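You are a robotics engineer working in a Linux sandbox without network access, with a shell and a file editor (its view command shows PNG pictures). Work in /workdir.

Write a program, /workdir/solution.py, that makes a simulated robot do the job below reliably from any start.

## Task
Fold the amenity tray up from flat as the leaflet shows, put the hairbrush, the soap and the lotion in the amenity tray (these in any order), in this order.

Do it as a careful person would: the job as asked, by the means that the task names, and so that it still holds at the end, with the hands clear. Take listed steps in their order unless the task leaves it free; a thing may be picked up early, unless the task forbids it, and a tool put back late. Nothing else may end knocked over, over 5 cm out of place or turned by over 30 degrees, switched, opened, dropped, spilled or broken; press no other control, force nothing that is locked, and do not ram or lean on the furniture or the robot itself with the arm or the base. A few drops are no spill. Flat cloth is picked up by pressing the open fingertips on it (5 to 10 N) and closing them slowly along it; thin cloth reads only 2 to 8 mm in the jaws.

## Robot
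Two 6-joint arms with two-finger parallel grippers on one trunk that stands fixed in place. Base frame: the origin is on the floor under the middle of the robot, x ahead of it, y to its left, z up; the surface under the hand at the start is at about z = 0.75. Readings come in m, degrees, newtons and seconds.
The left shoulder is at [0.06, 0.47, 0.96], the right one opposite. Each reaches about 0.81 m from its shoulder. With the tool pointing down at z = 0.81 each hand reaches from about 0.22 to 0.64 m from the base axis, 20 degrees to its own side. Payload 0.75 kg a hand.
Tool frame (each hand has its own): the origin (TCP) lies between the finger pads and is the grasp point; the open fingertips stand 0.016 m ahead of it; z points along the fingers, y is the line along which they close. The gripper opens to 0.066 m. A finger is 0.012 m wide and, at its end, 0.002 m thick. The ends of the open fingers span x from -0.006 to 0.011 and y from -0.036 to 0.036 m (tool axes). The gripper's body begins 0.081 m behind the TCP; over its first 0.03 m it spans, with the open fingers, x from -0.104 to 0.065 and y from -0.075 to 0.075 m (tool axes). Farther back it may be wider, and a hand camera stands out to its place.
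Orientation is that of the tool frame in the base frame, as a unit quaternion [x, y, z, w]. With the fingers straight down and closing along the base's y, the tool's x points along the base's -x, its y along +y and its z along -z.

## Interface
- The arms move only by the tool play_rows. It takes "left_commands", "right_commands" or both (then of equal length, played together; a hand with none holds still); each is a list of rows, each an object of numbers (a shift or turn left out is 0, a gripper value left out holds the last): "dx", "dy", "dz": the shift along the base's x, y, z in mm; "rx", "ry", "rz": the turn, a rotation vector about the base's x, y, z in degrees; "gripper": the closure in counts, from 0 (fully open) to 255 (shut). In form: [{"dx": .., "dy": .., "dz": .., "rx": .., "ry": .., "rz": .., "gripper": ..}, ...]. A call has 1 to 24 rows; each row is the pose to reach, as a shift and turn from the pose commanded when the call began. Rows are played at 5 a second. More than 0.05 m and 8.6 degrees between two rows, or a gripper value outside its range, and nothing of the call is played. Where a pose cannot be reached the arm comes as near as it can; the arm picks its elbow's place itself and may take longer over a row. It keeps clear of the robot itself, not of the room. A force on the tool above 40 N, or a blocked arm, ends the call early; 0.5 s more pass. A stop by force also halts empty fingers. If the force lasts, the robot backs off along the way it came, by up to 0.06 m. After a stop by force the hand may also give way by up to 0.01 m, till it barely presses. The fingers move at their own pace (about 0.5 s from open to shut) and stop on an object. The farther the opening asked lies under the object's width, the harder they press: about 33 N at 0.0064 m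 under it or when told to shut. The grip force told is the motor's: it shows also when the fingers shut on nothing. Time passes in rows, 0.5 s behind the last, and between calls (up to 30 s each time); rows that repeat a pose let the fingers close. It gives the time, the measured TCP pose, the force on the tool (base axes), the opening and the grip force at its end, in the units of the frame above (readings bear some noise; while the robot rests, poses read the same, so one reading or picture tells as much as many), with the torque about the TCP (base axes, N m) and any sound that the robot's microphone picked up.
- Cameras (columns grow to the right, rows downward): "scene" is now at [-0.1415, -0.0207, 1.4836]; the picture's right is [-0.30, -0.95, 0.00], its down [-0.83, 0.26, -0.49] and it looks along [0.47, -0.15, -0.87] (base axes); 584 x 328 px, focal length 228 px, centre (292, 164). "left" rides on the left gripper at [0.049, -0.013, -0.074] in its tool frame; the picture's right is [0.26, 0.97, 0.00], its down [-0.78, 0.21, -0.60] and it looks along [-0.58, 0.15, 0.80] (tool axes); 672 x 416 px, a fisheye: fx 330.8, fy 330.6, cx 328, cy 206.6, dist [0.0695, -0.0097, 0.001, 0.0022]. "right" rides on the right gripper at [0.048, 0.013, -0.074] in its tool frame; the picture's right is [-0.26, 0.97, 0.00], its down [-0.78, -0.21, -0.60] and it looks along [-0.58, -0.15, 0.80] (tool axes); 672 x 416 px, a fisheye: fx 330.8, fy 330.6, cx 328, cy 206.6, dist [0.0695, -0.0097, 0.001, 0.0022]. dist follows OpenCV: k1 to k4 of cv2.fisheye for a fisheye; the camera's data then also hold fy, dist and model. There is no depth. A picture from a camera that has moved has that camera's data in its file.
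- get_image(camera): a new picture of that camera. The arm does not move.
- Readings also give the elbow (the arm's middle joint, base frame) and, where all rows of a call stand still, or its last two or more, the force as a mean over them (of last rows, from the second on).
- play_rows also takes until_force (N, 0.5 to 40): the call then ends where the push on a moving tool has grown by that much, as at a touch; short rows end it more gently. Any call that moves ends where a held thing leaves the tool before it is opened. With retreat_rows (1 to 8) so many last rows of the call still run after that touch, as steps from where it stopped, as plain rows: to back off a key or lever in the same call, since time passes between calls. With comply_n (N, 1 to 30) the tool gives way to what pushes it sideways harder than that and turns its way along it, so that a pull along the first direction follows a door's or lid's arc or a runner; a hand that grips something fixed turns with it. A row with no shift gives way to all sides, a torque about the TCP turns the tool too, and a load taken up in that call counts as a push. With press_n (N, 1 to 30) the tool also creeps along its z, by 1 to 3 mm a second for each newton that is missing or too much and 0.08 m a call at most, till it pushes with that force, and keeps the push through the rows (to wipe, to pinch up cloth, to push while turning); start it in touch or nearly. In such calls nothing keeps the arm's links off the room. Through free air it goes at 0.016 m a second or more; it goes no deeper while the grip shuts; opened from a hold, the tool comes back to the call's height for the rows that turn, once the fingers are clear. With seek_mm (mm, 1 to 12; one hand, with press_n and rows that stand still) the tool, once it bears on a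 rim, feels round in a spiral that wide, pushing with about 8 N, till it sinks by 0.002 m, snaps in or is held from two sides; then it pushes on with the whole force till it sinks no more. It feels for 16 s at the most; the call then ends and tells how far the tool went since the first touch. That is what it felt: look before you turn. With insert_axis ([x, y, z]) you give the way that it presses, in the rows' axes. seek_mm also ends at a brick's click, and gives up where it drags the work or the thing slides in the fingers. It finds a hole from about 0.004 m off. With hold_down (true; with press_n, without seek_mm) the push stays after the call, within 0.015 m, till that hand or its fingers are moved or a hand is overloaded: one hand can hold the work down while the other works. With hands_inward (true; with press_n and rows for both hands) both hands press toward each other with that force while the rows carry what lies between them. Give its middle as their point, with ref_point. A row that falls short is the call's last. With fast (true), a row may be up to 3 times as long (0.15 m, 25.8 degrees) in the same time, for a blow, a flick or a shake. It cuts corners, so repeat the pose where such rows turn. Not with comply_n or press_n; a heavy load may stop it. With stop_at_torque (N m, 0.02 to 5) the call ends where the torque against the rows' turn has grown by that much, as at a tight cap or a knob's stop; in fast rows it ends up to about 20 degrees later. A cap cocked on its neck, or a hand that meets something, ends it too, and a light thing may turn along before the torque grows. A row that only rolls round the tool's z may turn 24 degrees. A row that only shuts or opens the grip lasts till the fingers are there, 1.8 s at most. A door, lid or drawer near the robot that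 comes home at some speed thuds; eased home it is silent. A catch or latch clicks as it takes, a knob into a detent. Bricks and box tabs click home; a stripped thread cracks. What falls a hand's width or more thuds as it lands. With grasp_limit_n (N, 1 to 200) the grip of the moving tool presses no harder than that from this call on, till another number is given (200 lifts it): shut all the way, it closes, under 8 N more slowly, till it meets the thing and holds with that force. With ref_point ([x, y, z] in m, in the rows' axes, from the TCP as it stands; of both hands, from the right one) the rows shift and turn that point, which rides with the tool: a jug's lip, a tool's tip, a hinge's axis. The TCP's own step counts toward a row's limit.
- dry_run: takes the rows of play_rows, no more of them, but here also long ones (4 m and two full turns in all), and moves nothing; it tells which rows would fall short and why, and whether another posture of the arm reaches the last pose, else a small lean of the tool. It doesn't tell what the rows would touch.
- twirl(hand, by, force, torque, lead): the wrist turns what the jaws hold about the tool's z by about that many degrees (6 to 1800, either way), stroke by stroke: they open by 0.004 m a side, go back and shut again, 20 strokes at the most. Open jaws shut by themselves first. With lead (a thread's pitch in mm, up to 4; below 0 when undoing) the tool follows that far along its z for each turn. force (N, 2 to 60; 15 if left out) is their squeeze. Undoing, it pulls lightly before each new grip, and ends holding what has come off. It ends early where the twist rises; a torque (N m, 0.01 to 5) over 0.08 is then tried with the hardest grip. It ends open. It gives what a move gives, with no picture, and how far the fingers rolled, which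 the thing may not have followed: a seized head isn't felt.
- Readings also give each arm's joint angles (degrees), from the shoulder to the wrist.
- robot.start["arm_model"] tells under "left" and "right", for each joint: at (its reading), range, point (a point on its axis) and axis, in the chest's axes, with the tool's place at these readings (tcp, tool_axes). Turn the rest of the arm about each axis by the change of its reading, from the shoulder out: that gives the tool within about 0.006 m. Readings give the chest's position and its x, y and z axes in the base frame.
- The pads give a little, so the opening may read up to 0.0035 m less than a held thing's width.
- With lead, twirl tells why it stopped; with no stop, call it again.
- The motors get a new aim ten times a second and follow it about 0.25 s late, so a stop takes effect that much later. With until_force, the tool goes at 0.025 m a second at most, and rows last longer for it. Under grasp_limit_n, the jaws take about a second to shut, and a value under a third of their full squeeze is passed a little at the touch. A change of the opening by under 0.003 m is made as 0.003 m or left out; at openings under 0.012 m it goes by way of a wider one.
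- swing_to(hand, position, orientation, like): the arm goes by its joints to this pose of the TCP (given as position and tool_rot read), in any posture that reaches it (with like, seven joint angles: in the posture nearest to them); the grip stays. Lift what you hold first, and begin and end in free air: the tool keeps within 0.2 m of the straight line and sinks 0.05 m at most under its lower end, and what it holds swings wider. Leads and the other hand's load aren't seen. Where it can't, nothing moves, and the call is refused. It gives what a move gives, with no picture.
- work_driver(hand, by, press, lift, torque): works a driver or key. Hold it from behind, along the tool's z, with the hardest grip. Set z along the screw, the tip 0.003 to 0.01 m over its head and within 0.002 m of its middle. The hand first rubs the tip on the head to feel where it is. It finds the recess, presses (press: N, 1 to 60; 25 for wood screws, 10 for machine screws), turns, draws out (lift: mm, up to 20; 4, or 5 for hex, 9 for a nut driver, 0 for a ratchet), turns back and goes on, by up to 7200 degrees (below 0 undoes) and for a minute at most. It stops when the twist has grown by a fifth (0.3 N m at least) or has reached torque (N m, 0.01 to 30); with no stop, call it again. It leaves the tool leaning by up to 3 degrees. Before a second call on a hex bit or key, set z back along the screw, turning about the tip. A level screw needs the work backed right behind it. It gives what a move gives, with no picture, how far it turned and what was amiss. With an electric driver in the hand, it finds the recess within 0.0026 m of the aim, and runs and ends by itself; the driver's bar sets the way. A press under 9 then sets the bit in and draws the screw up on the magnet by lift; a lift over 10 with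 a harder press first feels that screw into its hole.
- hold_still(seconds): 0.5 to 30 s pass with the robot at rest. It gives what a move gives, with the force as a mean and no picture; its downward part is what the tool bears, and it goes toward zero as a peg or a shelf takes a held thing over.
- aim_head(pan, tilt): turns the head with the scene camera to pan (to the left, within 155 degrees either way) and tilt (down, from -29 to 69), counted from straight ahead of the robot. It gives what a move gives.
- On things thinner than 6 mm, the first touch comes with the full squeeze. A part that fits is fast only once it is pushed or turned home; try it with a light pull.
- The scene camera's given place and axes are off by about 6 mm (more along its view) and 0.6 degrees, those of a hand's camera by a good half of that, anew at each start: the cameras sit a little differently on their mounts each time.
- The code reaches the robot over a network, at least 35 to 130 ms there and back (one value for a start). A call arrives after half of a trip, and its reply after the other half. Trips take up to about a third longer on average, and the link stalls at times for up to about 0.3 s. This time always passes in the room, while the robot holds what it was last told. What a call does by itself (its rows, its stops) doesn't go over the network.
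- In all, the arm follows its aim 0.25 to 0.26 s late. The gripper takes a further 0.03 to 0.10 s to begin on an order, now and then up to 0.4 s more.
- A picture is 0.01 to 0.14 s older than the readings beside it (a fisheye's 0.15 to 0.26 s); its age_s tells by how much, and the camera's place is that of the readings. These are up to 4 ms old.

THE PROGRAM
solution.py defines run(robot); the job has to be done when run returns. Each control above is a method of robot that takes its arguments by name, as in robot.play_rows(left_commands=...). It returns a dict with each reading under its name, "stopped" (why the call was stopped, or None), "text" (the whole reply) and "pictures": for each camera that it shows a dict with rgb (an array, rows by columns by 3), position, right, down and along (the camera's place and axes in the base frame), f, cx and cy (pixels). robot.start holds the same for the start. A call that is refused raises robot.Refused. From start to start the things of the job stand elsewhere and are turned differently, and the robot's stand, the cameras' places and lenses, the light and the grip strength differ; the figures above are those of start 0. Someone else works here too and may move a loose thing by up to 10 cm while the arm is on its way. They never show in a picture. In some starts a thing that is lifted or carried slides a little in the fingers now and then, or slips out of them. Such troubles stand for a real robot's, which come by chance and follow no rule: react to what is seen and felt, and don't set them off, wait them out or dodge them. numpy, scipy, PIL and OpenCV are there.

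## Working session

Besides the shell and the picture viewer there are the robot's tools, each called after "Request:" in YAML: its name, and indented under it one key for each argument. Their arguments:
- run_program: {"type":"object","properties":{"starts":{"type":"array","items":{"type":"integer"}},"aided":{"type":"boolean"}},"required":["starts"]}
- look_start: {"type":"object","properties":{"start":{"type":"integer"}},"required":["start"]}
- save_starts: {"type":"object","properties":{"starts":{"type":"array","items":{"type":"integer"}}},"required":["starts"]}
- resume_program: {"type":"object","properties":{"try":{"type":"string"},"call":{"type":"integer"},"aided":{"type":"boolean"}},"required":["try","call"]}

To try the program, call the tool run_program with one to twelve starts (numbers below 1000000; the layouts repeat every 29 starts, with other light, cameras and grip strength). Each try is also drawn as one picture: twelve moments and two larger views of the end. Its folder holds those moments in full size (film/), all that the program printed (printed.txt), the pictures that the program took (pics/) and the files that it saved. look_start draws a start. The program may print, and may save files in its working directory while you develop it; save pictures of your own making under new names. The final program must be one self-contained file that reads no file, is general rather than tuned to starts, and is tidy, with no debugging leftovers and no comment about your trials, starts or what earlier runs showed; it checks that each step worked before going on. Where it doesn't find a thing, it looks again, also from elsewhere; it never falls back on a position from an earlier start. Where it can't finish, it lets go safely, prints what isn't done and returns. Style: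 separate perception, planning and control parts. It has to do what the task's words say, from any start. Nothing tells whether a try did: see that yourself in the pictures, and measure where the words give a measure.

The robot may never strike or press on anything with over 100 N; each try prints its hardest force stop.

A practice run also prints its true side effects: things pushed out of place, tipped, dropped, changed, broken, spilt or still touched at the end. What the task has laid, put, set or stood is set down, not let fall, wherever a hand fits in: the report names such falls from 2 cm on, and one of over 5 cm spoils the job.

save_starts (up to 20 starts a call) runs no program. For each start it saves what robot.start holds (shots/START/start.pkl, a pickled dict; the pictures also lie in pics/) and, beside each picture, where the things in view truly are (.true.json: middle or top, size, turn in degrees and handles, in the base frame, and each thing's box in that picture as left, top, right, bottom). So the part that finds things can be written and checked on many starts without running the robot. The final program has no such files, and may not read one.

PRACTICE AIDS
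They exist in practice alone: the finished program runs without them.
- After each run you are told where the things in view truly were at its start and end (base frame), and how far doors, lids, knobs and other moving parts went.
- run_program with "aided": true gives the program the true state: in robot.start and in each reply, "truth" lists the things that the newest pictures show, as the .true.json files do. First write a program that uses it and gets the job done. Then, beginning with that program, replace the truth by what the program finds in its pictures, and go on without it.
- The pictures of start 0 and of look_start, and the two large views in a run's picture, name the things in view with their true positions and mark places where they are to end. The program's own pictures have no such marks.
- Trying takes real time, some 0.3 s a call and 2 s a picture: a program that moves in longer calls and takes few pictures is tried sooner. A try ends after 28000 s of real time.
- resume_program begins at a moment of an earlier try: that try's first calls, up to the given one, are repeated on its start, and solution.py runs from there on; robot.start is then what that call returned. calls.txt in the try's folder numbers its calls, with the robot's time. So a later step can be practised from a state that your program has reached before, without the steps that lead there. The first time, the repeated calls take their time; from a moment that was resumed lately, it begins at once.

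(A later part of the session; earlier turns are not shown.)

```bash
cd /workdir; cat dev/p5_control.py dev/p6_lookout.py dev/p9_run.py
```

```text
# ======================================================================================
# Control
# ======================================================================================

ROW_KEYS = ("dx", "dy", "dz", "rx", "ry", "rz")
MAX_ROWS = 24
FULL_GRIP = 200
TIP_TO_TCP = Pose(p=(0, 0, -TIP_AHEAD))


class Arm:
    """One arm's state, and the commands that take it to true poses in spite of sag and friction."""

    def __init__(self, name, start):
        self.name = name
        chest = np.round(start["chest position"], 3)
        self.nominal = self.chain = Chain.from_model(start["arm_model"][name], chest)
        self.read(start)
        self.nominal_mount = self.mount = self.reported.inverse() @ reported_camera(start["pictures"][name])
        self.commanded = self.reported
        self.aim = Waypoint(self.pose, self.opening)
        self.accepted = self.commanded, self.aim
        self.slack = np.zeros(6)
        self.adrift = True
        self.table_colours = []

    def read(self, reply):
        R = Rotation.from_quat(reply[self.name + "_tool_rot"]).as_matrix()
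        self.reported = Pose(R, np.array(reply[self.name + "_position"]) * 1000 + TIP_AHEAD * R[:, 2])
        self.joints = self.nominal.solve(self.reported)
        self.opening = reply[self.name + "_gripper_width"] * 1000
        self.force = np.array(reply[self.name + "_wrist_force"])

    @property
    def pose(self):
        return self.chain.pose(self.joints)

    def command_for(self, waypoint):
        """The pose to command for the next waypoint, which becomes the arm's aim."""
        joints = self.chain.solve(waypoint.pose)
        self.slack = np.clip(self.slack + (joints - self.chain.solve(self.aim.pose)) / 0.04, -1, 1)
        self.aim = waypoint
        gravity, per_newton = self.nominal.loads(joints, Y * waypoint.aside)
        pushing = per_newton @ waypoint.push
        friction = (FRICTION + FRICTION_PER_NM * np.abs(gravity - pushing)) * self.slack
        return self.nominal.pose(joints - SAG_PER_NM * gravity + GIVE_PER_NM * pushing + friction)

    def recalibrate(self, chain, mount):
        self.aim = replace(self.aim, pose=chain.pose(self.chain.solve(self.aim.pose)))
        self.chain, self.mount = chain, mount

    def lose_track(self):
        """After a call that ended early the robot takes the measured pose for the commanded one."""
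        self.commanded = self.reported
        self.aim = Waypoint(self.pose, self.opening)

    def rows_for(self, waypoints):
        origin = self.commanded @ TIP_TO_TCP
        rows = []
        for waypoint in waypoints:
            self.commanded = self.command_for(waypoint)
            row = dict(zip(ROW_KEYS, map(float, origin.step_to(self.commanded @ TIP_TO_TCP))))
            row["gripper"] = int(round(255 * np.clip(1 - waypoint.opening / FULL_OPENING, 0, 1)))
            rows.append(row)
        return rows

    def steps_along(self, waypoints, stride):
        """Waypoints no farther apart than the stride, from the present aim on."""
        steps, last = [], self.aim
        for goal in waypoints:
            goal = replace(goal, opening=last.opening if goal.opening is None else goal.opening)
            way = last.pose.step_to(goal.pose)
            length = np.linalg.norm(way[:3]) + 1.3 * np.linalg.norm(goal.push - last.push)
            swing = np.abs(self.chain.solve(goal.pose) - self.chain.solve(last.pose)).max()
            count = int(np.ceil(max(length / stride, np.linalg.norm(way[3:]) / min(6.0, stride), min(swing, 160) / 9, 1)))
            for share in np.arange(1, count + 1) / count:
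                steps.append(Waypoint(last.pose.nudged(way * share), last.opening + share * (goal.opening - last.opening),
                                      last.push + share * (goal.push - last.push), goal.aside))
            last = goal
        return steps


class Rig:
    """The robot's arms, cameras and microphone."""

    def __init__(self, robot):
        self.robot = robot
        self.left, self.right = self.arms = [Arm(name, robot.start) for name in ("left", "right")]
        self.reply = robot.start
        self.heard_click = False
        self.head_error = np.zeros(3)

    def call(self, control, **arguments):
        """Calls a control; raises a setback if that ends early."""
        try:
            self.reply = getattr(self.robot, control)(**arguments)
        except self.robot.Refused as refusal:
            for arm in self.arms:
                arm.commanded, arm.aim = arm.accepted
            raise Setback(f"the robot refused a move ({refusal})") from refusal
        text = self.reply["text"]
        self.heard_click |= bool(re.search("heard.*click", text))
        stop = self.reply["stopped"] or ("out of reach" if "out of reach" in text else "")
        for arm in self.arms:
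            arm.read(self.reply)
            if stop and (arm.name + "_commands" in arguments or f"({arm.name} hand)" in text):
                arm.lose_track()
            arm.adrift |= bool(stop)
            arm.accepted = arm.commanded, arm.aim
        if "left the tool" in stop:
            raise Slip(int((re.findall(r"row (\d+)", stop) or [MAX_ROWS])[0]))
        if stop:
            raise Setback(f"a move was stopped ({stop})")

    def wait(self, seconds):
        self.call("hold_still", seconds=seconds)

    def anchor_commands(self, arm):
        """Repeats the present pose as an absolute command, from which the following rows are counted."""
        arm.commanded = arm.command_for(Waypoint(arm.pose, arm.aim.opening))
        tcp = arm.commanded @ TIP_TO_TCP
        self.call("swing_to", hand=arm.name, position=(tcp.p / 1000).tolist(),
                  orientation=Rotation.from_matrix(tcp.R).as_quat().tolist(),
                  like=list(self.reply[arm.name + "_joint angles"]))
        arm.adrift = False

    def move(self, arm, *waypoints, stride=20.0, laden=False, margin=0.0, **options):
        """Follows the waypoints with at most stride between two rows.

        Card that gives way under the fingers ends a call just as a slip does; unless the hand is laden, it goes on.
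        """
        steps, slips = arm.steps_along(waypoints, stride), 0
        if not all(arm.chain.reaches(step.pose, margin) for step in steps[len(steps) // 4:]):
            raise Setback(f"the {arm.name} arm cannot follow the path")
        while steps:
            batch, steps = steps[:MAX_ROWS], steps[MAX_ROWS:]
            try:
                self.call("play_rows", **{arm.name + "_commands": arm.rows_for(batch)}, **options)
            except Slip as slip:
                slips += 1
                if laden or slips > 4:
                    raise
                steps = arm.steps_along(batch[min(slip.row, len(batch)) - 1:], 20.0) + steps

    def grip(self, arm, opening, rows=2, **options):
        arm.aim = replace(arm.aim, opening=opening)
        self.move(arm, *[arm.aim] * rows, **options)

    def ease(self, arm, press):
        """Takes the squeeze off the fingers and, at the same moment, most of the push off the hand."""
        arm.aim = replace(arm.aim, push=unit(arm.aim.push) * press)
        self.grip(arm, min(FULL_OPENING, arm.opening + 1.5), rows=1, grasp_limit_n=FULL_GRIP)

    def fly(self, arm, pose, opening, obstacles):
        """Goes to a pose through free air."""
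        if arm.adrift:
            self.anchor_commands(arm)
        other, = (other for other in self.arms if other is not arm)
        obstacles = np.vstack([obstacles, hand_skin(other.pose, other.opening)])
        self.move(arm, *plan_flight(arm.chain, arm.aim.pose, pose, opening, obstacles), stride=30.0)

    def back_off(self, arm):
        """Takes the force off a hand, lets go and draws the hand out of whatever it is in."""
        self.move(arm, Waypoint(arm.pose, arm.opening), stride=12.0, margin=-10.0)
        self.grip(arm, min(FULL_OPENING, arm.opening + 14), margin=-10.0, grasp_limit_n=FULL_GRIP)
        self.move(arm, *plan_retreat(arm.chain, arm.aim.pose), stride=12.0, margin=-10.0)

    def look(self, arm):
        self.wait(0.5)
        picture = self.robot.get_image(camera=arm.name)["pictures"][arm.name]
        view = View(picture, arm.pose @ arm.mount)
        arm.table_colours.append(view.table)
        view.compare_table(arm.table_colours)
        view.hide([arm.pose(piece) for piece in finger_pieces(arm.opening)], 3)
        return view

    def aim_head(self, pan, tilt):
        self.call("aim_head", pan=pan, tilt=tilt)

    def look_with_head(self):
        self.wait(0.5)
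        picture = self.robot.get_image(camera="scene")["pictures"]["scene"]
        return View(picture, reported_camera(picture).shifted(-self.head_error))


# ======================================================================================
# Looking for things
# ======================================================================================

HEAD_AIMS = [(0, 55), (-25, 52), (25, 52), (0, 42), (0, 66)]


class Lookout:
    """Finds the things with the robot's cameras and keeps the scene up to date."""

    def __init__(self, rig):
        self.rig = rig
        self.scene = None
        self.doubts = {}

    def fly(self, arm, pose, opening=FULL_OPENING, without=()):
        self.rig.fly(arm, pose, opening, self.scene.everything(without))

    def rest(self, *arms):
        for arm in arms:
            if np.linalg.norm(arm.aim.pose.p - rest_pose(arm.chain).p) > 30:
                self.fly(arm, rest_pose(arm.chain))

    def survey(self):
        """A first scene from the head's pictures: the blank and the two cartons."""
        for arm in self.rig.arms:
            self.rig.fly(arm, rest_pose(arm.chain), FULL_OPENING, np.zeros((0, 3)))
        for pan, tilt in HEAD_AIMS:
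            self.rig.aim_head(pan, tilt)
            view = self.rig.look_with_head()
            blank, cartons = find_blank(view, on_table(Tray(Pose()), y=100), 520), find_cartons(view)
            if blank and cartons:
                self.scene = Scene(Bench(view, blank, cartons, 90), blank, cartons)
                return
        raise Setback("the flat tray and the toiletries are not to be seen")

    def calibrate(self):
        """Measures both arms' errors on the flat blank, which has to lie still meanwhile."""
        self.survey()
        blank, sightings, finger_fits = self.scene.tray, [], {}
        for arm in self.rig.arms:
            views, count = [], len(sightings)
            for pose in viewpoints(arm.chain, arm.mount, blank.pose.p, 250, self.scene.everything(), CALIBRATION_VIEWS):
                self.fly(arm, pose)
                views.append(self.rig.look(arm))
                if fit := place_camera(views[-1], blank):
                    sightings.append(Sighting(arm.name, arm.joints, *fit))
                if len(sightings) == count + 7:
                    break
            if len(sightings) < count + 4:
                raise Setback(f"the {arm.name} hand's camera does not see the flat tray well")
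            finger_fits[arm.name] = locate_mount(views, arm.mount, arm.opening)
            self.rest(arm)
        after = self.rig.look_with_head()
        again = find_blank(after, blank, 130)
        if not again or np.abs(again.skin() - blank.skin()).max() > 11:
            raise Setback("the flat tray was moved while it was being measured")
        chains, mounts, pose = calibrate({arm.name: arm.nominal for arm in self.rig.arms},
                                         {arm.name: arm.nominal_mount for arm in self.rig.arms},
                                         finger_fits, sightings, blank.pose)
        for arm in self.rig.arms:
            arm.recalibrate(chains[arm.name], mounts[arm.name])
        self.rig.head_error += blank.pose.p - pose.p
        after.camera = after.camera.shifted(pose.p - blank.pose.p)
        cartons = find_cartons(after) or list(self.scene.items.values())
        self.scene = Scene(Bench(after, blank.at(pose), cartons, 90), blank.at(pose), cartons)

    def find_lotion(self):
        """Only a hand's camera tells the lotion from the table; once it is found, the space over the board is known."""
        lotion = next(item for item in ITEMS if item.round)
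        self.sight_item(lotion.stances(np.mean([item.pose.p for item in self.scene.items.values()], axis=0))[0])
        self.rest(*self.rig.arms)
        self.scene.bench = Bench(self.rig.look_with_head(), self.scene.tray, list(self.scene.items.values()), 0)

    def views_of(self, arm, target, distance, count, skip):
        """Pictures of a target from several sides; skip picks other sides, as glare may spoil some."""
        self.rest(*(other for other in self.rig.arms if other is not arm and not other.aim.push.any()))
        wishes = np.roll(CLOSE_VIEWS, -skip, axis=0)
        views = []
        for pose in itertools.islice(viewpoints(arm.chain, arm.mount, target, distance, self.scene.everything(), wishes), count):
            self.fly(arm, pose)
            views.append(self.rig.look(arm))
        return views

    def places_to_look(self, thing):
        """Where a thing was, then where the head sees something like it, then places round about."""
        yield thing.pose.p
        self.rest(*self.rig.arms)
        for score, guess in candidates(self.rig.look_with_head(), [thing], 300, 180, 2):
            if score > 0.2:
                yield guess.pose.p
        for angle in range(0, 360, 90):
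            yield thing.pose.p + 110 * heading(angle)

    def sight(self, arm, guess, distance, find, count=2):
        """Looks for a thing till views that are aimed at it show it."""
        for attempt, place in enumerate(self.places_to_look(guess)):
            for _ in range(2):
                views = self.views_of(arm, place, distance, count, 2 * attempt)
                if not views:
                    break
                thing, wrong = find(views, guess, place)
                if wrong > 3 * GOOD_FIT or np.linalg.norm(thing.pose.p - place) > 190:
                    break
                if np.linalg.norm(thing.pose.p - place) < 45:
                    return thing
                guess, place = thing, thing.pose.p
        raise Setback(f"the {guess.name} is not to be seen")

    def sight_tray(self, ranges=None, arm=None):
        """Measures where the tray lies and the angles of the creases that may have changed."""
        find = functools.partial(find_tray, ranges=ranges)
        self.scene.tray = self.sight(arm or self.rig.left, self.scene.tray, 250, find, 3 if ranges else 2)

    def sight_item(self, guess):
        find = functools.partial(find_item, tray=self.scene.tray, bench=self.scene.bench)
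        self.scene.items[guess.name] = self.sight(self.rig.right, guess, 210, find)

    def hover(self, arm, waypoint):
        """Brings a hand to a waypoint in the tray's frame and checks the tray from there."""
        self.fly(arm, self.scene.tray.pose @ waypoint.pose, waypoint.opening)
        self.confirm_tray(arm)

    def doubt(self, thing, moved):
        """Raises a setback for a thing that seems moved, unless a fresh sighting has just cleared it of that."""
        earlier = self.doubts.pop(thing.name, None)
        if moved and (earlier is None or np.linalg.norm(earlier - thing.pose.p) > 6):
            self.doubts[thing.name] = thing.pose.p
            raise Setback(f"the {thing.name} has moved")

    def confirm_tray(self, arm, load=()):
        """Checks from close by, past what the hand holds, that the tray still lies where it did, or very nearly."""
        old, view = self.scene.tray, self.rig.look(arm)
        view.hide([arm.pose(solid) for solid in load], 12)
        tray, wrong = measure([view], old, TRAY_NUDGE, least=0.02)
        shift = np.abs(tray.skin() - old.skin()).max()
        moved = wrong > 2 * GOOD_FIT or shift > 14
        self.doubt(old, moved)
        if shift > 5 and not moved:
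            self.scene.tray = tray

    def confirm_item(self, arm, item):
        """Checks from close by that an item still lies where it did."""
        view = screened(self.rig.look(arm), self.scene.tray, item.pose.p)
        self.doubt(item, disagreement(charts_of([view], item), item) > 2 * GOOD_FIT)



# ======================================================================================
# The job
# ======================================================================================

class Job:
    """Takes the steps in their order, and takes a step again, after a fresh look, where it goes amiss."""

    def __init__(self, robot):
        self.rig = Rig(robot)
        self.lookout = Lookout(self.rig)
        self.folder, self.packer = Folder(self.rig, self.lookout), Packer(self.rig, self.lookout)

    def persist(self, step, tries, look_again=lambda: None):
        for attempt in range(tries):
            try:
                if attempt:
                    self.withdraw()
                    look_again()
                return step()
            except Setback:
                if attempt == tries - 1:
                    raise

    def withdraw(self):
        """Lets go and takes both hands out of the work."""
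        for arm, _ in itertools.product(self.rig.arms, range(3)):
            if arm.pose.p[2] < TABLE + 100:
                with contextlib.suppress(Setback):
                    self.rig.back_off(arm)

    def measure(self):
        self.persist(self.lookout.calibrate, 4)
        self.persist(self.lookout.find_lotion, 3)

    def raise_walls(self):
        self.persist(self.folder.raise_walls, 5, lambda: self.lookout.sight_tray(ANY_FOLDS))

    def close_end(self):
        self.folder.begin_end()
        self.persist(self.folder.close_end, 6, self.folder.review_end)

    def pack(self):
        for _ in range(16):
            outside = self.persist(self.packer.take_stock, 3)
            if not outside:
                return
            try:
                self.packer.advance()
            except Setback:
                self.withdraw()
        raise Setback("still outside: " + ", ".join(outside))

    def finish(self):
        """Takes both hands clear of the work."""
        self.withdraw()
        for arm in self.rig.arms if self.lookout.scene else ():
            with contextlib.suppress(Setback):
                self.persist(functools.partial(self.lookout.rest, arm), 2)


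def run(robot):
    job = Job(robot)
    steps = [("find the tray and the toiletries", job.measure), ("fold the long walls up", job.raise_walls),
             ("close one end", job.close_end), ("close the other end", job.close_end),
             ("put the toiletries in the tray", job.pack)]
    try:
        while steps:
            steps[0][1]()
            del steps[0]
    except Exception as trouble:
        print(f"Not done: {'; '.join(name for name, _ in steps)} ({trouble}).")
    job.finish()
```

```bash
cd /workdir; grep -n "^class \|^def \|    def " dev/p3_perception.py; sed -n '/^class View/,/^def \|^class [A-UW-Z]/p' dev/p3_perception.py | head -90; cat runs/090_start210/log.txt | tail -12 | cut -c1-220
```

```text
5:def reported_camera(picture):
10:def sample(image, pixels, outside=np.nan):
14:class View:
17:    def __init__(self, picture, camera):
29:    def table_colour(self):
39:    def compare_table(self, earlier):
46:    def radius_of(self, angle):
51:    def project(self, points, camera=None):
58:    def paint(self, mask, solids, camera=None):
66:    def hide(self, solids, margin):
71:def image_normals(view, camera, points, along, outward):
79:def find_steps(channel, pixels, normals, reach, plausible):
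100:class Edges:
107:    def misfit(self, pixels):
111:def match_outline(view, blank, reach, camera):
123:    def plausible(inner, outer):
132:def robust_fit(misfit, start, spread, scale):
147:def locate_camera(view, blank):
157:        def misfit(step):
166:def finger_samples(opening):
176:def locate_mount(views, mount, opening):
183:    def plausible(inner, outer):
195:def whitener(covariance):
200:class Sighting:
213:def calibrate(chains, mounts, finger_fits, sightings, blank):
220:    def unpack(x):
226:    def misfit(x):
237:def shades_of(rgb, table):
254:class Chart:
257:    def __init__(self, view, thing, half, cell):
274:    def disc(self, radius):
277:    def closed(self, mask, radius):
280:    def patches(self, shade, margin):
284:    def paint(self, solids):
296:    def soften(self, image, blur):
302:    def misfit(self, solids):
306:    def agreement(self, thing):
315:def fit_silhouette(charts, thing, play, loose=None):
326:    def varied(x):
329:    def drawn(x, blur):
343:def search(chart, guesses, swing, count=1):
368:def disagreement(charts, thing, least=0.15):
374:def scan_folds(charts, tray, ranges):
379:        def cost(angle):
387:def charts_of(views, thing):
391:def measure(views, guess, play, ranges=None, least=0.15):
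402:def candidates(view, guesses, reach, swing, count=1):
411:def find_blank(view, guess, reach):
423:def find_tray(views, guess, place, ranges):
432:def place_camera(view, blank):
440:def find_cartons(view):
444:    def merit(pair):
452:def screened(view, tray, place):
463:def measure_item(views, guess, tray):
468:def find_item(views, item, place, tray, bench):
481:class Bench:
488:    def __init__(self, view, tray, items, headroom):
510:    def front_edge(view, nearest):
520:    def board_under(items):
528:    def overhang(self, pose):
532:    def carries(self, pose, inset=55.0, overhang=12.0):
class View:
    """A picture with its lens, its camera's pose and the parts of it that the robot hides."""

    def __init__(self, picture, camera):
        self.rgb = np.asarray(picture["rgb"])
        self.camera = camera
        self.focal = vec(picture["f"], picture.get("fy", picture["f"]))
        self.centre = vec(picture["cx"], picture["cy"])
        self.fisheye = np.array(picture["dist"]) if picture.get("model") == "fisheye" else None
        self.hidden = np.zeros(self.rgb.shape[:2], np.uint8)
        self.smooth = cv2.GaussianBlur(self.rgb.astype(np.float32), (0, 0), 0.7)
        red, green, blue = np.moveaxis(self.smooth + 6, 2, 0)
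        self.teal = np.log((green + blue) / (2 * red))
        self.table = self.table_colour()

    def table_colour(self):
        pixels = self.project(box_corners(np.arange(220, 700, 12), np.arange(-450, 560, 12), [TABLE]))
        colours = np.column_stack([sample(self.smooth[..., k], pixels, 0.0) for k in range(3)])
        colours = colours[colours[:, 1] > 0]
        if len(colours) < 50:
            colours = self.smooth[::8, ::8].reshape(-1, 3)
        warmth = np.log((colours[:, 0] + 6) / (colours[:, 2] + 6))
        warm = colours[warmth >= min(0.11, np.percentile(warmth, 90) - 0.08)]
        return np.median(warm[warm[:, 1] >= np.percentile(warm[:, 1], 30)], axis=0)

    def compare_table(self, earlier):
        """Falls back on the table's usual colour in this camera's pictures if this one shows too little of the table."""
        usual = np.median(earlier, axis=0)
        change = np.log((self.table + 6) / (usual + 6))
        if abs(change[1]) > 0.45 or np.ptp(change) > 0.08:
            self.table = usual

    def radius_of(self, angle):
        if self.fisheye is None:
            return np.tan(np.minimum(angle, 1.45))
        return angle * np.polyval([*self.fisheye[::-1], 1], np.minimum(angle, 1.6) ** 2)

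    def project(self, points, camera=None):
        camera = camera or self.camera
        local = (points - camera.p) @ camera.R
        off_axis = np.hypot(local[..., 0], local[..., 1]) + 1e-9
        scale = self.radius_of(np.arctan2(off_axis, local[..., 2])) / off_axis
        return local[..., :2] * scale[..., None] * self.focal + self.centre

    def paint(self, mask, solids, camera=None):
        """Draws convex solids, each given by its corners, into a mask."""
        for corners in solids:
            halfway = (corners[:, None] + corners[None]).reshape(-1, 3) / 2
            pixels = np.clip(self.project(halfway, camera), -3000, 3000)
            cv2.fillConvexPoly(mask, cv2.convexHull(np.round(pixels * 8).astype(np.int32)), 1, shift=3)
        return mask

    def hide(self, solids, margin):
        mask = self.paint(np.zeros_like(self.hidden), solids)
        self.hidden |= cv2.dilate(mask, np.ones((2 * margin + 1,) * 2, np.uint8))


def image_normals(view, camera, points, along, outward):
start tip [-12.8 -19.8 116.6] F [-0.1 -0.3 -2. ] (array([-80.7, -50. , 136. ]), 51)
p14 l0 t28 tip [ -0.2 -10.6   3.9] F [ 6.1 -2.7 11. ] (array([-63.9, -54. ,   1. ]), 0)
p14 l0 t14 tip [ -0.3 -10.3   3.7] F [ 4.5 -3.3 12.5] (array([-63.9, -54. ,   1. ]), 0)
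p14 l0 t0 tip [ -0.4 -10.3   3.3] F [ 6.2 -3.7 10.1] (array([-63.9, -54. ,   1. ]), 0)
p14 l0 t-12 tip [ 0.1 -8.4 14. ] F [-2.8  3.  32.3] (array([-63.9, -54. ,   1. ]), 0)
up tip [ 0.  -7.3 43.7] F [-1.6  0.4 -1.6] (array([-63.9, -54. ,   1. ]), 0)
calls 219 real 28.6
```

```bash
cd /workdir; cat dev/build.py; cat tmp/vw.py; ls runs/087_start210/pics | sed -n '100,140p' | tr '\n' ' '
```

```text
import sys,glob,base64,zlib
src=''.join(open(f).read() for f in sorted(glob.glob('/workdir/dev/p[0-9]*.py')))
if len(sys.argv)>1:
    src+=open('/workdir/dev/aid.py').read()+''.join(open(f'/workdir/dev/{e}.py').read() for e in sys.argv[1].split(','))
    if len(sys.argv)>2: src+='\nSTATE=%r\n'%base64.b64encode(zlib.compress(open(sys.argv[2],'rb').read()))
src=src.rstrip()+'\n'
compile(src,'solution.py','exec');open('/workdir/solution.py','w').write(src)
exec(open('/workdir/tmp/env.py').read())
def load_views(d):
    V=pickle.load(open(d+'/views.pkl','rb'));out={};F=[];TC={}
    for v in V:
        if 'fit' in v: F.append(v);continue
        rgb=cv2.imdecode(np.frombuffer(v['png'],np.uint8),1)[...,::-1];q=fancy(v['view'])
        w=View(dict(rgb=rgb,f=q['focal'][0],fy=q['focal'][1],cx=q['centre'][0],cy=q['centre'][1],model='fisheye' if q['fisheye'] is not None else '',dist=q['fisheye']),q['camera'])
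        w.hidden=np.frombuffer(zlib.decompress(v['hidden']),np.uint8).reshape(rgb.shape[:2]).copy();w.truth=v['truth'];w.n=v['n'];w.cam=v['cam'];w.G=fancy(v['G']);w.tool=fancy(v['tool']);w.opening=v['opening'];out[v['n']]=w
        if w.cam!='scene': TC.setdefault(w.cam,[]).append(w.table);w.compare_table(TC[w.cam])
    return out,[fancy(f) for f in F]
def label(im,s): im=np.ascontiguousarray(im);cv2.putText(im,s,(5,22),0,0.7,(255,255,0),2);return im
if __name__=='__main__':
    V,F=load_views(sys.argv[1]);lo,hi=int(sys.argv[2]),int(sys.argv[3]);ims=[]
    for n,v in V.items():
        if lo<=n<=hi:
            fs=[f for f in F if n in f['fit']];im=v.rgb.copy()
            if fs: im=outline(v,[min(fs,key=lambda f:f['wrong'])['result']],im)
            ims.append(label(im,f"{n} "+' '.join('%.2f'%f['wrong'] for f in fs)))
            print(n,v.cam,v.camera.p,show(true_tray(v.truth))[:90],[(f['result'].pose.p[:2],round(f['result'].pose.yaw)) for f in fs])
    montage(ims,int(sys.argv[4]) if len(sys.argv)>4 else 3,float(sys.argv[5]) if len(sys.argv)>5 else 0.6)
240_left.png 243_left.json 243_left.png 247_scene.json 247_scene.png 250_left.json 250_left.png 253_left.json 253_left.png 256_left.json 256_left.png 259_left.json 259_left.png 263_left.json 263_left.png 266_left.json 266_left.png 269_left.json 269_left.png 272_left.json 272_left.png 277_left.json 277_left.png 280_left.json 280_left.png 284_left.json 284_left.png 290_left.json 290_left.png 293_left.json 293_left.png 297_left.json 297_left.png 301_left.json 301_left.png 304_left.json 304_left.png 307_left.json 307_left.png 310_left.json 310_left.png 
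```

```bash
cd /workdir; sed -n 1,200p dev/aid.py | cut -c1-200; cat dev/e1.py
```

```text
# ---------------- dev helpers ----------------
import re, pickle, base64, zlib, traceback, time
np.set_printoptions(precision=1, suppress=True, linewidth=200)
GAUGE=[Pose()];LOG=[];VIEWS=[];TRUTH={}
def say(*a): LOG.append(' '.join(f'{x:.1f}' if isinstance(x,float) else str(x) for x in a))
TN={('wall',1):'back wall',('wall',-1):'front wall'}
for _e,_n in((1,'right'),(-1,'left')):
    TN.update({('ear',_e,1):_n+' back ear',('ear',_e,-1):_n+' front ear',('outer',_e):_n+' outer wall',('top',_e):_n+' wall top',('inner',_e):_n+' inner wall'})
def true_tray(T,like=None):
    if 'amenity tray' not in T: return None
    t=T['amenity tray'];tray=Tray(Pose.level(t['centre'][0]*1000,t['centre'][1]*1000,750,t['yaw']))
    tray=tray.with_folds({k:T['amenity tray '+n]['now'] if 'amenity tray '+n in T else np.nan for k,n in TN.items()})
    A=[0j];B=[complex(*t['centre'][:2])*1000];P=Tray(Pose(),{k:np.nan_to_num(v) for k,v in tray.folds.items()}).panel_poses()
    for k,n in TN.items():
        par=PANELS[k].parent;ok=True
        while par!='floor': ok&=np.isfinite(tray.folds[par]);par=PANELS[par].parent
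        if 'amenity tray '+n in T and ok:
            A.append(complex(*P[k](PANELS[k].hinge+(Y*83.7*k[2] if k[0]=='ear' else 0))[:2]));B.append(complex(*T['amenity tray '+n]['pivot'][:2])*1000)
    A=np.array(A);B=np.array(B);a=np.angle(((B-B.mean())*np.conj(A-A.mean())).sum()+3000*np.exp(1j*np.radians(t['yaw'])));c=B.mean()-A.mean()*np.exp(1j*a)
    tray.pose=Pose.level(c.real,c.imag,750,np.degrees(a))
    if like is not None and abs(wrap(like.yaw-tray.pose.yaw))>90:
        tray=Tray(tray.pose@Pose.level(0,0,0,180),{k:tray.folds[(k[0],*[-v for v in k[1:]])] for k in CREASES})
    if like is not None: tray.pose=GAUGE[0]@tray.pose
    tray.tilt=t.get('tilt');tray.z=t['centre'][2]*1000
    return tray
def show(t):
    if t is None: return 'none'
    f=lambda *k:'%.0f'%t.folds[k]
    return f"[{t.pose.p[0]:.1f} {t.pose.p[1]:.1f} {t.pose.yaw:.1f}{' tilt %s'%t.tilt if getattr(t,'tilt',0) else ''}] W {f('wall',1)},{f('wall',-1)} "+' '.join(f"{'+' if e>0 else '-'}(e {f('ear',e,1)}
class Spy:
    def __init__(s,robot,n=0): s.r=robot;s.start=robot.start;s.Refused=robot.Refused;s.n=n;s.note(robot.start)
    def note(s,r):
        if r.get('truth') is not None: TRUTH.clear();TRUTH.update({t['name']:t for t in r['truth']})
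    def __getattr__(s,k):
        if k.startswith('__'): raise AttributeError(k)
        def f(**kw):
            r=getattr(s.r,k)(**kw);s.n+=1;s.note(r)
            extra=[l for l in r['text'].split('\n') if not l.startswith(('clock','left_','right_','chest','head','left joints','right joints','taken','every row','stops so far'))]
            if extra or r.get('stopped'): say(f'  #{s.n}',' | '.join(extra)[:200],'>>',(r.get('stopped') or '')[:80])
            return r
        return f
def snap(rig,cam,tag=''):
    if cam=='scene': p=rig.robot.get_image(camera='scene')['pictures']['scene'];v=View(p,reported_camera(p))
    else: v=rig.look(getattr(rig,cam))
    cv2.imwrite(f'v{rig.robot.n:04d}_{tag}.png',v.rgb[...,::-1]);return v
def status(rig,tray,tag,arm=None):
    t=true_tray(TRUTH,tray.pose);s=''
    if arm:
        inv=(t or tray).pose.inverse();s=f' tip {inv(arm.pose((3.2,0,0)))} err {inv.R@(arm.pose.p-arm.aim.pose.p)} F {inv.R@arm.force} w {arm.opening:.1f}'
    say(f'#{rig.robot.n}',tag,show(t)+s);return t
def plain(o):
    if isinstance(o,dict): return {k:plain(v) for k,v in o.items()}
    if isinstance(o,(list,tuple)): return type(o)(plain(v) for v in o)
    if type(o).__name__ in globals() and hasattr(o,'__dict__'): return {'__c':type(o).__name__,**{k:plain(v) for k,v in vars(o).items() if k not in('robot','smooth','teal','rig','overview')}}
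    return o
def fancy(o):
    if isinstance(o,dict):
        d={k:fancy(v) for k,v in o.items()}
        if '__c' in d:
            x=object.__new__(globals()[d.pop('__c')]);x.__dict__.update(d)
            if isinstance(x,Rig): x.arms=[x.left,x.right]
            if isinstance(x,Rig): x.__dict__.setdefault('heard_click',False)
            if isinstance(x,Arm): x.__dict__.setdefault('adrift',False);x.__dict__.setdefault('table_colours',[]);x.__dict__.setdefault('accepted',(x.commanded,x.aim))
            return x
        return d
    if isinstance(o,(list,tuple)): return type(o)(fancy(v) for v in o)
    return o
def checkpoint(rig,**kw):
    rig.reply={k:v for k,v in rig.reply.items() if k!='pictures'}
    pickle.dump(plain(dict(rig=rig,n=rig.robot.n,G=GAUGE[0],**kw)),open(f'cp{rig.robot.n}.pkl','wb'))
def restore(robot):
    d=fancy(pickle.loads(zlib.decompress(base64.b64decode(STATE))));robot.n=d['n'];d['rig'].robot=robot;d['lk'].rig=d['rig'];d['lk'].__dict__.setdefault('doubts',{});GAUGE[0]=d.get('G',GAUGE[0]);retur
def run(robot):
    t0=time.time();spy=Spy(robot);SPY[:]=[spy]
    try: experiment(spy)
    except Exception: say(traceback.format_exc()[-1100:])
    say('calls',spy.n,'real',time.time()-t0)
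    open('log.txt','w').write('\n'.join(LOG)+'\n')
    if VIEWS: pickle.dump(VIEWS,open('views.pkl','wb'))
SPY=[]
def gauge(tray):
    GAUGE[0]=Pose();t=true_tray(TRUTH,tray.pose)
    if t: GAUGE[0]=tray.pose@t.pose.inverse();say('gauge',t.pose.step_to(tray.pose)[[0,1,5]])
def diff(tray):
    t=true_tray(TRUTH,tray.pose)
    return 'no truth' if t is None else f'err {(t.pose.inverse()@tray.pose).p[:2]} {wrap(tray.pose.yaw-t.pose.yaw):.1f} T {short(show(t))}'
def folds(t): return short(show(t).split(']')[1])
def short(s): return re.sub(r' ?[+-]\(e (-?[01]|nan),(-?[01]|nan) o (-?[01]|nan),(-?[01]|nan),(-?[01]|nan)\)','',s)
def wrapm(cls,name,after=None,before=None):
    f=getattr(cls,name) if not isinstance(cls,dict) else cls[name]
    def g(*a,**k):
        if before: before(*a,**k)
        try: r=f(*a,**k)
        except Setback as e: say(f'#{SPY[0].n} !!',name,e);raise
        if after: after(r,*a,**k)
        return r
    if isinstance(cls,dict): cls[name]=g
    else: setattr(cls,name,g)
def keep(v,rig,arm=None):
    v.n=SPY[0].n;VIEWS.append(dict(n=v.n,jpg=None,cam=arm.name if arm else 'scene',view={k:plain(x) for k,x in vars(v).items() if k not in('smooth','teal','rgb','hidden')},hidden=zlib.compress(v.hidde
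wrapm(Rig,'look',keep);wrapm(Rig,'look_with_head',keep)
FITS=[]
def _m(r,views,guess,play,ranges=None,**k):
    FITS.append(r[1]);VIEWS.append(dict(fit=[getattr(v,"n",0) for v in views],guess=plain(guess),play=play,ranges=ranges,result=plain(r[0]),wrong=r[1]))
wrapm(globals(),'measure',_m)
def fits(): s=' '.join('%.3f'%w for w in FITS[-3:]);FITS.clear();return s
wrapm(Lookout,'sight_tray',lambda r,lk,*a,**k:say(f'#{SPY[0].n} sight',fits(),diff(lk.scene.tray),'|',folds(lk.scene.tray)))
def true_item(name):
    t=TRUTH.get(name);return t and (GAUGE[0]@Pose.level(*(np.array(t['centre'])*1000),t['yaw']),t.get('tilt',0))
def idiff(it,tray=None):
    t=true_item(it.name)
    if not t: return 'no truth'
    loc=f' in tray {tray.pose.inverse()(t[0].p)} {(t[0].yaw-tray.pose.yaw+90)%180-90:.0f}' if tray and holds(tray,it) else f' at {t[0].p}'
    return f'err {it.pose.p-t[0].p} {0 if it.round else (it.footing()[0].yaw-t[0].yaw+90)%180-90:.1f}'+loc+(f' tilt {t[1]}' if t[1] else '')
wrapm(Lookout,'sight_item',lambda r,lk,g:say(f'#{SPY[0].n} item',g.name,fits(),idiff(lk.scene.items[g.name],lk.scene.tray)))
wrapm(Lookout,'confirm_item',lambda r,lk,arm,old:say(f'#{SPY[0].n} confirm',old.name,idiff(old)))
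wrapm(Lookout,'doubt',None,lambda lk,t,m:m and say(f'#{SPY[0].n} doubt',t.name,fits(),diff(t)[:40] if isinstance(t,Tray) else idiff(t)))
def inhand(s,name):
    t=true_item(name);return f'w {s.arm.opening:.1f} G {s.rig.reply["right_grasp_force"]:.0f} F {s.arm.force} e {s.arm.pose.p-s.arm.aim.pose.p}'+(f' rel {s.arm.pose.inverse()(t[0].p)} tilt {t[1]}' if 
def _pp(r,packer,carrier,scene):
    m,c=r
    if m: say('plan',m.item.name,'slot',m.stowed.pose.p[:2],'take z',m.take.pose.R[:,2]*10,'put z',m.put.pose.R[:,2]*10,'spare %.0f'%packer.spare_reach(scene.tray.pose@m.put.pose))
    else: say('plan carry to',c[1][-1].p[:2],c[1][-1].yaw)
wrapm(globals(),'plan_packing',_pp)
def packtrace():
    wrapm(Packer,'pick_up',lambda r,s,it,t:say(f'#{SPY[0].n} picked',inhand(s,it.name)))
    wrapm(Packer,'transfer',lambda r,s,it,*a:(NAME.__setitem__(0,it.name),say(f'#{SPY[0].n} carried',inhand(s,it.name))))
    wrapm(Packer,'release',lambda r,s,p:say(f'#{SPY[0].n} put',NAME[0],inhand(s,NAME[0]).split(' rel')[0]))
    for n in 'advance take_stock'.split(): wrapm(Packer,n)
NAME=['']
wrapm(Lookout,'confirm_tray',lambda r,*a,**k:VERBOSE[0] and say(f'#{SPY[0].n} confirm',fits(),diff(a[0].scene.tray).split(' T ')[0]))
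def _c(r,lk):
    gauge(lk.scene.tray);say('head err',lk.rig.head_error,'front',lk.scene.bench.front)
    for a in lk.rig.arms: say(a.name,a.chain.zero-a.nominal.zero,a.nominal_mount.step_to(a.mount))
wrapm(Lookout,'calibrate',_c)
wrapm(globals(),'place_camera',lambda r,*a:r is None and say('no fit',SPY[0].n,fits()))
def armstate(rig,arm,tray):
    inv=tray.pose.inverse();i=lambda v:'%.0f,%.0f,%.0f'%tuple(v)
    return f'tip {i(inv(arm.pose((3.2,0,0))))} e {i(inv.R@(arm.pose.p-arm.aim.pose.p))} F {i(inv.R@arm.force)} w {arm.opening:.1f}/{arm.aim.opening:.0f} G {rig.reply[arm.name+"_grasp_force"]:.0f}'
VERBOSE=[0];PART=[lambda t:'W %.0f,%.0f'%(t.folds['wall',1],t.folds['wall',-1])]
def detail(s):
    t=true_tray(TRUTH,s.tray.pose);say(f'  #{SPY[0].n}',armstate(s.rig,s.worker,s.tray),*([PART[0](t),'slid %.0f,%.0f'%tuple((s.tray.pose.inverse()@t.pose).p[:2]),t.tilt or ''] if t else []))
_follow=Folder.follow
def follow(s,ws,**k):
    if not VERBOSE[0] or len(ws)<=VERBOSE[0]: _follow(s,ws,**k);return VERBOSE[0] and s.worker.aim.push.any() and detail(s)
    for i in range(0,len(ws),VERBOSE[0]): _follow(s,ws[i:i+VERBOSE[0]],**k);detail(s)
Folder.follow=follow
wrapm(Folder,'stroke',lambda r,s,jaw,angle,*a,**k:say(f'#{SPY[0].n} stroke at',jaw.frame.p[:2],jaw.lean,'from',float(angle),'to',float(r)))
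CP=[None]
def autocp(rig,**kw):
    wrapm(Lookout,'sight_tray',lambda r,*a,**k:checkpoint(rig,**kw))
def trace(job):
    PART[0]=lambda t:folds(t).split(' -(')[0]
    packtrace();wrapm(Handler,'carry',lambda r,s,*a:say(f'#{SPY[0].n} carried tray'))
    for n in 'drag hold_down fold_ear raise_flap roll_flap seat_flap press_ridge'.split():
        wrapm(Folder,n,lambda r,s,*a,n=n,**k:(say(n,[x for x in a if isinstance(x,(int,str))]),detail(s),LOG.append(LOG.pop(-2)+LOG.pop())))
    for n in 'raise_walls close_end'.split(): wrapm(Folder,n)
    wrapm(Rig,'back_off',lambda r,s,a:say('backed off',a.name))
    wrapm(Folder,'hold_down',lambda r,s,h:say('  holder',(s.tray.pose.inverse()@s.holder.aim.pose).p,'lean %.0f'%np.degrees(np.arccos(-s.holder.aim.pose.R[2,2])),'F',s.holder.force))
    autocp(job.rig,lk=job.lookout)
def resumed(robot):
    d=restore(robot);job=Job.__new__(Job);job.rig,job.lookout=d['rig'],d['lk'];job.folder=Folder(job.rig,job.lookout);job.packer=Packer(job.rig,job.lookout);return job
def experiment(robot):
    job=Job(robot);trace(job);lk=job.lookout;rig=job.rig
    try:
        job.measure();checkpoint(rig,lk=lk);job.raise_walls();say('WALLS');job.close_end();say('END1');job.close_end();say('FOLDED');job.pack();say('PACKED')
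    except Setback as e: say('NOT DONE',e)
    finally:
        job.finish();rig.look_with_head();say('FINAL',show(true_tray(TRUTH)))
```

```bash
cd /workdir; sed -n 111,131p dev/p3_perception.py; sed -n 237,253p dev/p3_perception.py; sed -n 423,440p dev/p3_perception.py; cat > tmp/iou.py <<'E'
import cv2,numpy as np,glob
def teal(f):
    s=cv2.GaussianBlur(cv2.imread(f)[...,::-1].astype(np.float32),(0,0),0.7)+6
    return np.log((s[...,1]+s[...,2])/(2*s[...,0]))
F=sorted(glob.glob('runs/087_start210/pics/*_left.png'))
T=[teal(f) for f in F]
for i in range(len(F)-1):
    a,b=T[i]>0.2,T[i+1]>0.2
    if i>12 and i<50: print(F[i][-12:],F[i+1][-12:],a.sum(),b.sum(),round((a&b).sum()/max(1,(a|b).sum()),2))
E
python3 tmp/iou.py
```

```text
def match_outline(view, blank, reach, camera):
    """Matches the flat blank's silhouette with the borders of the teal card in a picture."""
    place, outward, face = blank.pose(RIM_PLACE), RIM_OUTWARD @ blank.pose.R.T, RIM_FACE
    to_camera = camera.p - place
    contour = np.sum(outward * to_camera, axis=1) * np.sum(face * to_camera, axis=1) < 0
    pixels, normals = image_normals(view, camera, place, np.cross(face, outward), outward + face)
    covered = view.paint(view.hidden.copy(), blank.solids(), camera)
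    for distance in (3, 5, 8):
        contour &= sample(covered, pixels + distance * normals, 1) < 0.5
    which = np.flatnonzero(contour & (sample(view.hidden, pixels - 3 * normals, 1) < 0.5))
    red = view.smooth[..., 0]

    def plausible(inner, outer):
        card, beyond = sample(view.teal, inner), sample(view.teal, outer)
        return ((card > 0.3) & (card - beyond > 0.35) & (beyond < 0.3)
                & (sample(red, outer) > 1.8 * sample(red, inner)) & (sample(view.hidden, outer, 1) < 0.5))

    matched, found = find_steps(red, pixels[which], normals[which], reach, plausible)
    return Edges(which[found], matched[found], normals[which][found], len(which))


def shades_of(rgb, table):
    """How far each pixel is of each colour that matters, judged against the table's colour."""
    relative = np.log((rgb + 6) / (table + 6)).astype(np.float32)
    light = relative[..., 1]
    red, blue = relative[..., 0] - light, relative[..., 2] - light
    dim = ramp(-light, 0.6, 0.9)
    teal = ramp(-red - 0.17 * dim, 0.25, 0.48) * ramp(-blue, -0.9, -0.7)
    grey = np.minimum(ramp(blue - red, 0.14, 0.3), ramp(-red, 0.02, 0.08)) * (1 - teal)
    glare = ramp(rgb[..., 1], 230, 245) * ramp(rgb[..., 2], 243, 252) * (1 - teal)
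    return {"teal": teal,
            "white": np.maximum(grey * (1 - dim), glare),
            "dark": np.maximum(grey * dim, ramp(-light, 1.5, 1.8) * (1 - teal)),
            "pink": np.minimum(ramp(blue + red, 0.18, 0.36), ramp(red, -0.04, 0.04)) * (1 - glare),
            "amber": ramp(red - blue, 0.14, 0.32) * ramp(-blue, 0.05, 0.15),
            "bare": (np.abs(red - 0.03) < 0.14) * (blue < 0.13) * (blue > -0.5) * (light > -1.3) * (glare < 0.5)}


def find_tray(views, guess, place, ranges):
    """The tray as it was or, failing that, somewhere near a place; gives it and its disagreement."""
    fit = measure(views, guess, TRAY_PLAY, ranges)
    if fit[1] > GOOD_FIT:
        _, moved = candidates(views[0], [guess.at(guess.pose.shifted(place - guess.pose.p))], 140, 66)[0]
        fit = min(fit, measure(views, moved, TRAY_PLAY, {**ANY_FOLDS, **(ranges or {})}), key=lambda pair: pair[1])
    return fit


def place_camera(view, blank):
    """Like locate_camera, for a camera whose pose is known only roughly."""
    _, apparent = candidates(view, [blank], 90, 18)[0]
    apparent, _ = measure([view], apparent, vec(15, 15, 15, 4, 4, 8))
    view.camera = blank.pose @ apparent.pose.inverse() @ view.camera
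    return locate_camera(view, blank)


def find_cartons(view):
127_left.png 130_left.png 131607 117486 0.53
130_left.png 134_left.png 117486 111230 0.55
134_left.png 146_left.png 111230 116652 0.47
146_left.png 149_left.png 116652 124197 0.53
149_left.png 153_left.png 124197 115980 0.52
153_left.png 156_left.png 115980 103429 0.41
156_left.png 169_left.png 103429 113426 0.53
169_left.png 172_left.png 113426 136245 0.55
172_left.png 175_left.png 136245 122722 0.57
175_left.png 179_left.png 122722 122254 0.55
179_left.png 191_left.png 122254 117644 0.55
191_left.png 194_left.png 117644 117900 0.51
194_left.png 197_left.png 117900 116528 0.53
197_left.png 201_left.png 116528 106679 0.37
201_left.png 215_left.png 106679 100654 0.6
215_left.png 218_left.png 100654 135508 0.5
218_left.png 222_left.png 135508 121884 0.57
222_left.png 225_left.png 121884 117931 0.55
225_left.png 237_left.png 117931 190732 0.55
237_left.png 240_left.png 190732 200882 0.91
240_left.png 243_left.png 200882 200910 0.91
243_left.png 250_left.png 200910 190446 0.91
250_left.png 253_left.png 190446 197950 0.92
253_left.png 256_left.png 197950 184043 0.9
256_left.png 259_left.png 184043 185937 0.95
259_left.png 263_left.png 185937 194297 0.93
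263_left.png 266_left.png 194297 179538 0.89
266_left.png 269_left.png 179538 180739 0.96
269_left.png 272_left.png 180739 178881 0.93
272_left.png 277_left.png 178881 189513 0.93
277_left.png 280_left.png 189513 204819 0.92
280_left.png 284_left.png 204819 150939 0.71
284_left.png 290_left.png 150939 188209 0.8
290_left.png 293_left.png 188209 188562 0.95
293_left.png 297_left.png 188562 191023 0.87
297_left.png 301_left.png 191023 204461 0.91
301_left.png 304_left.png 204461 188112 0.89
```

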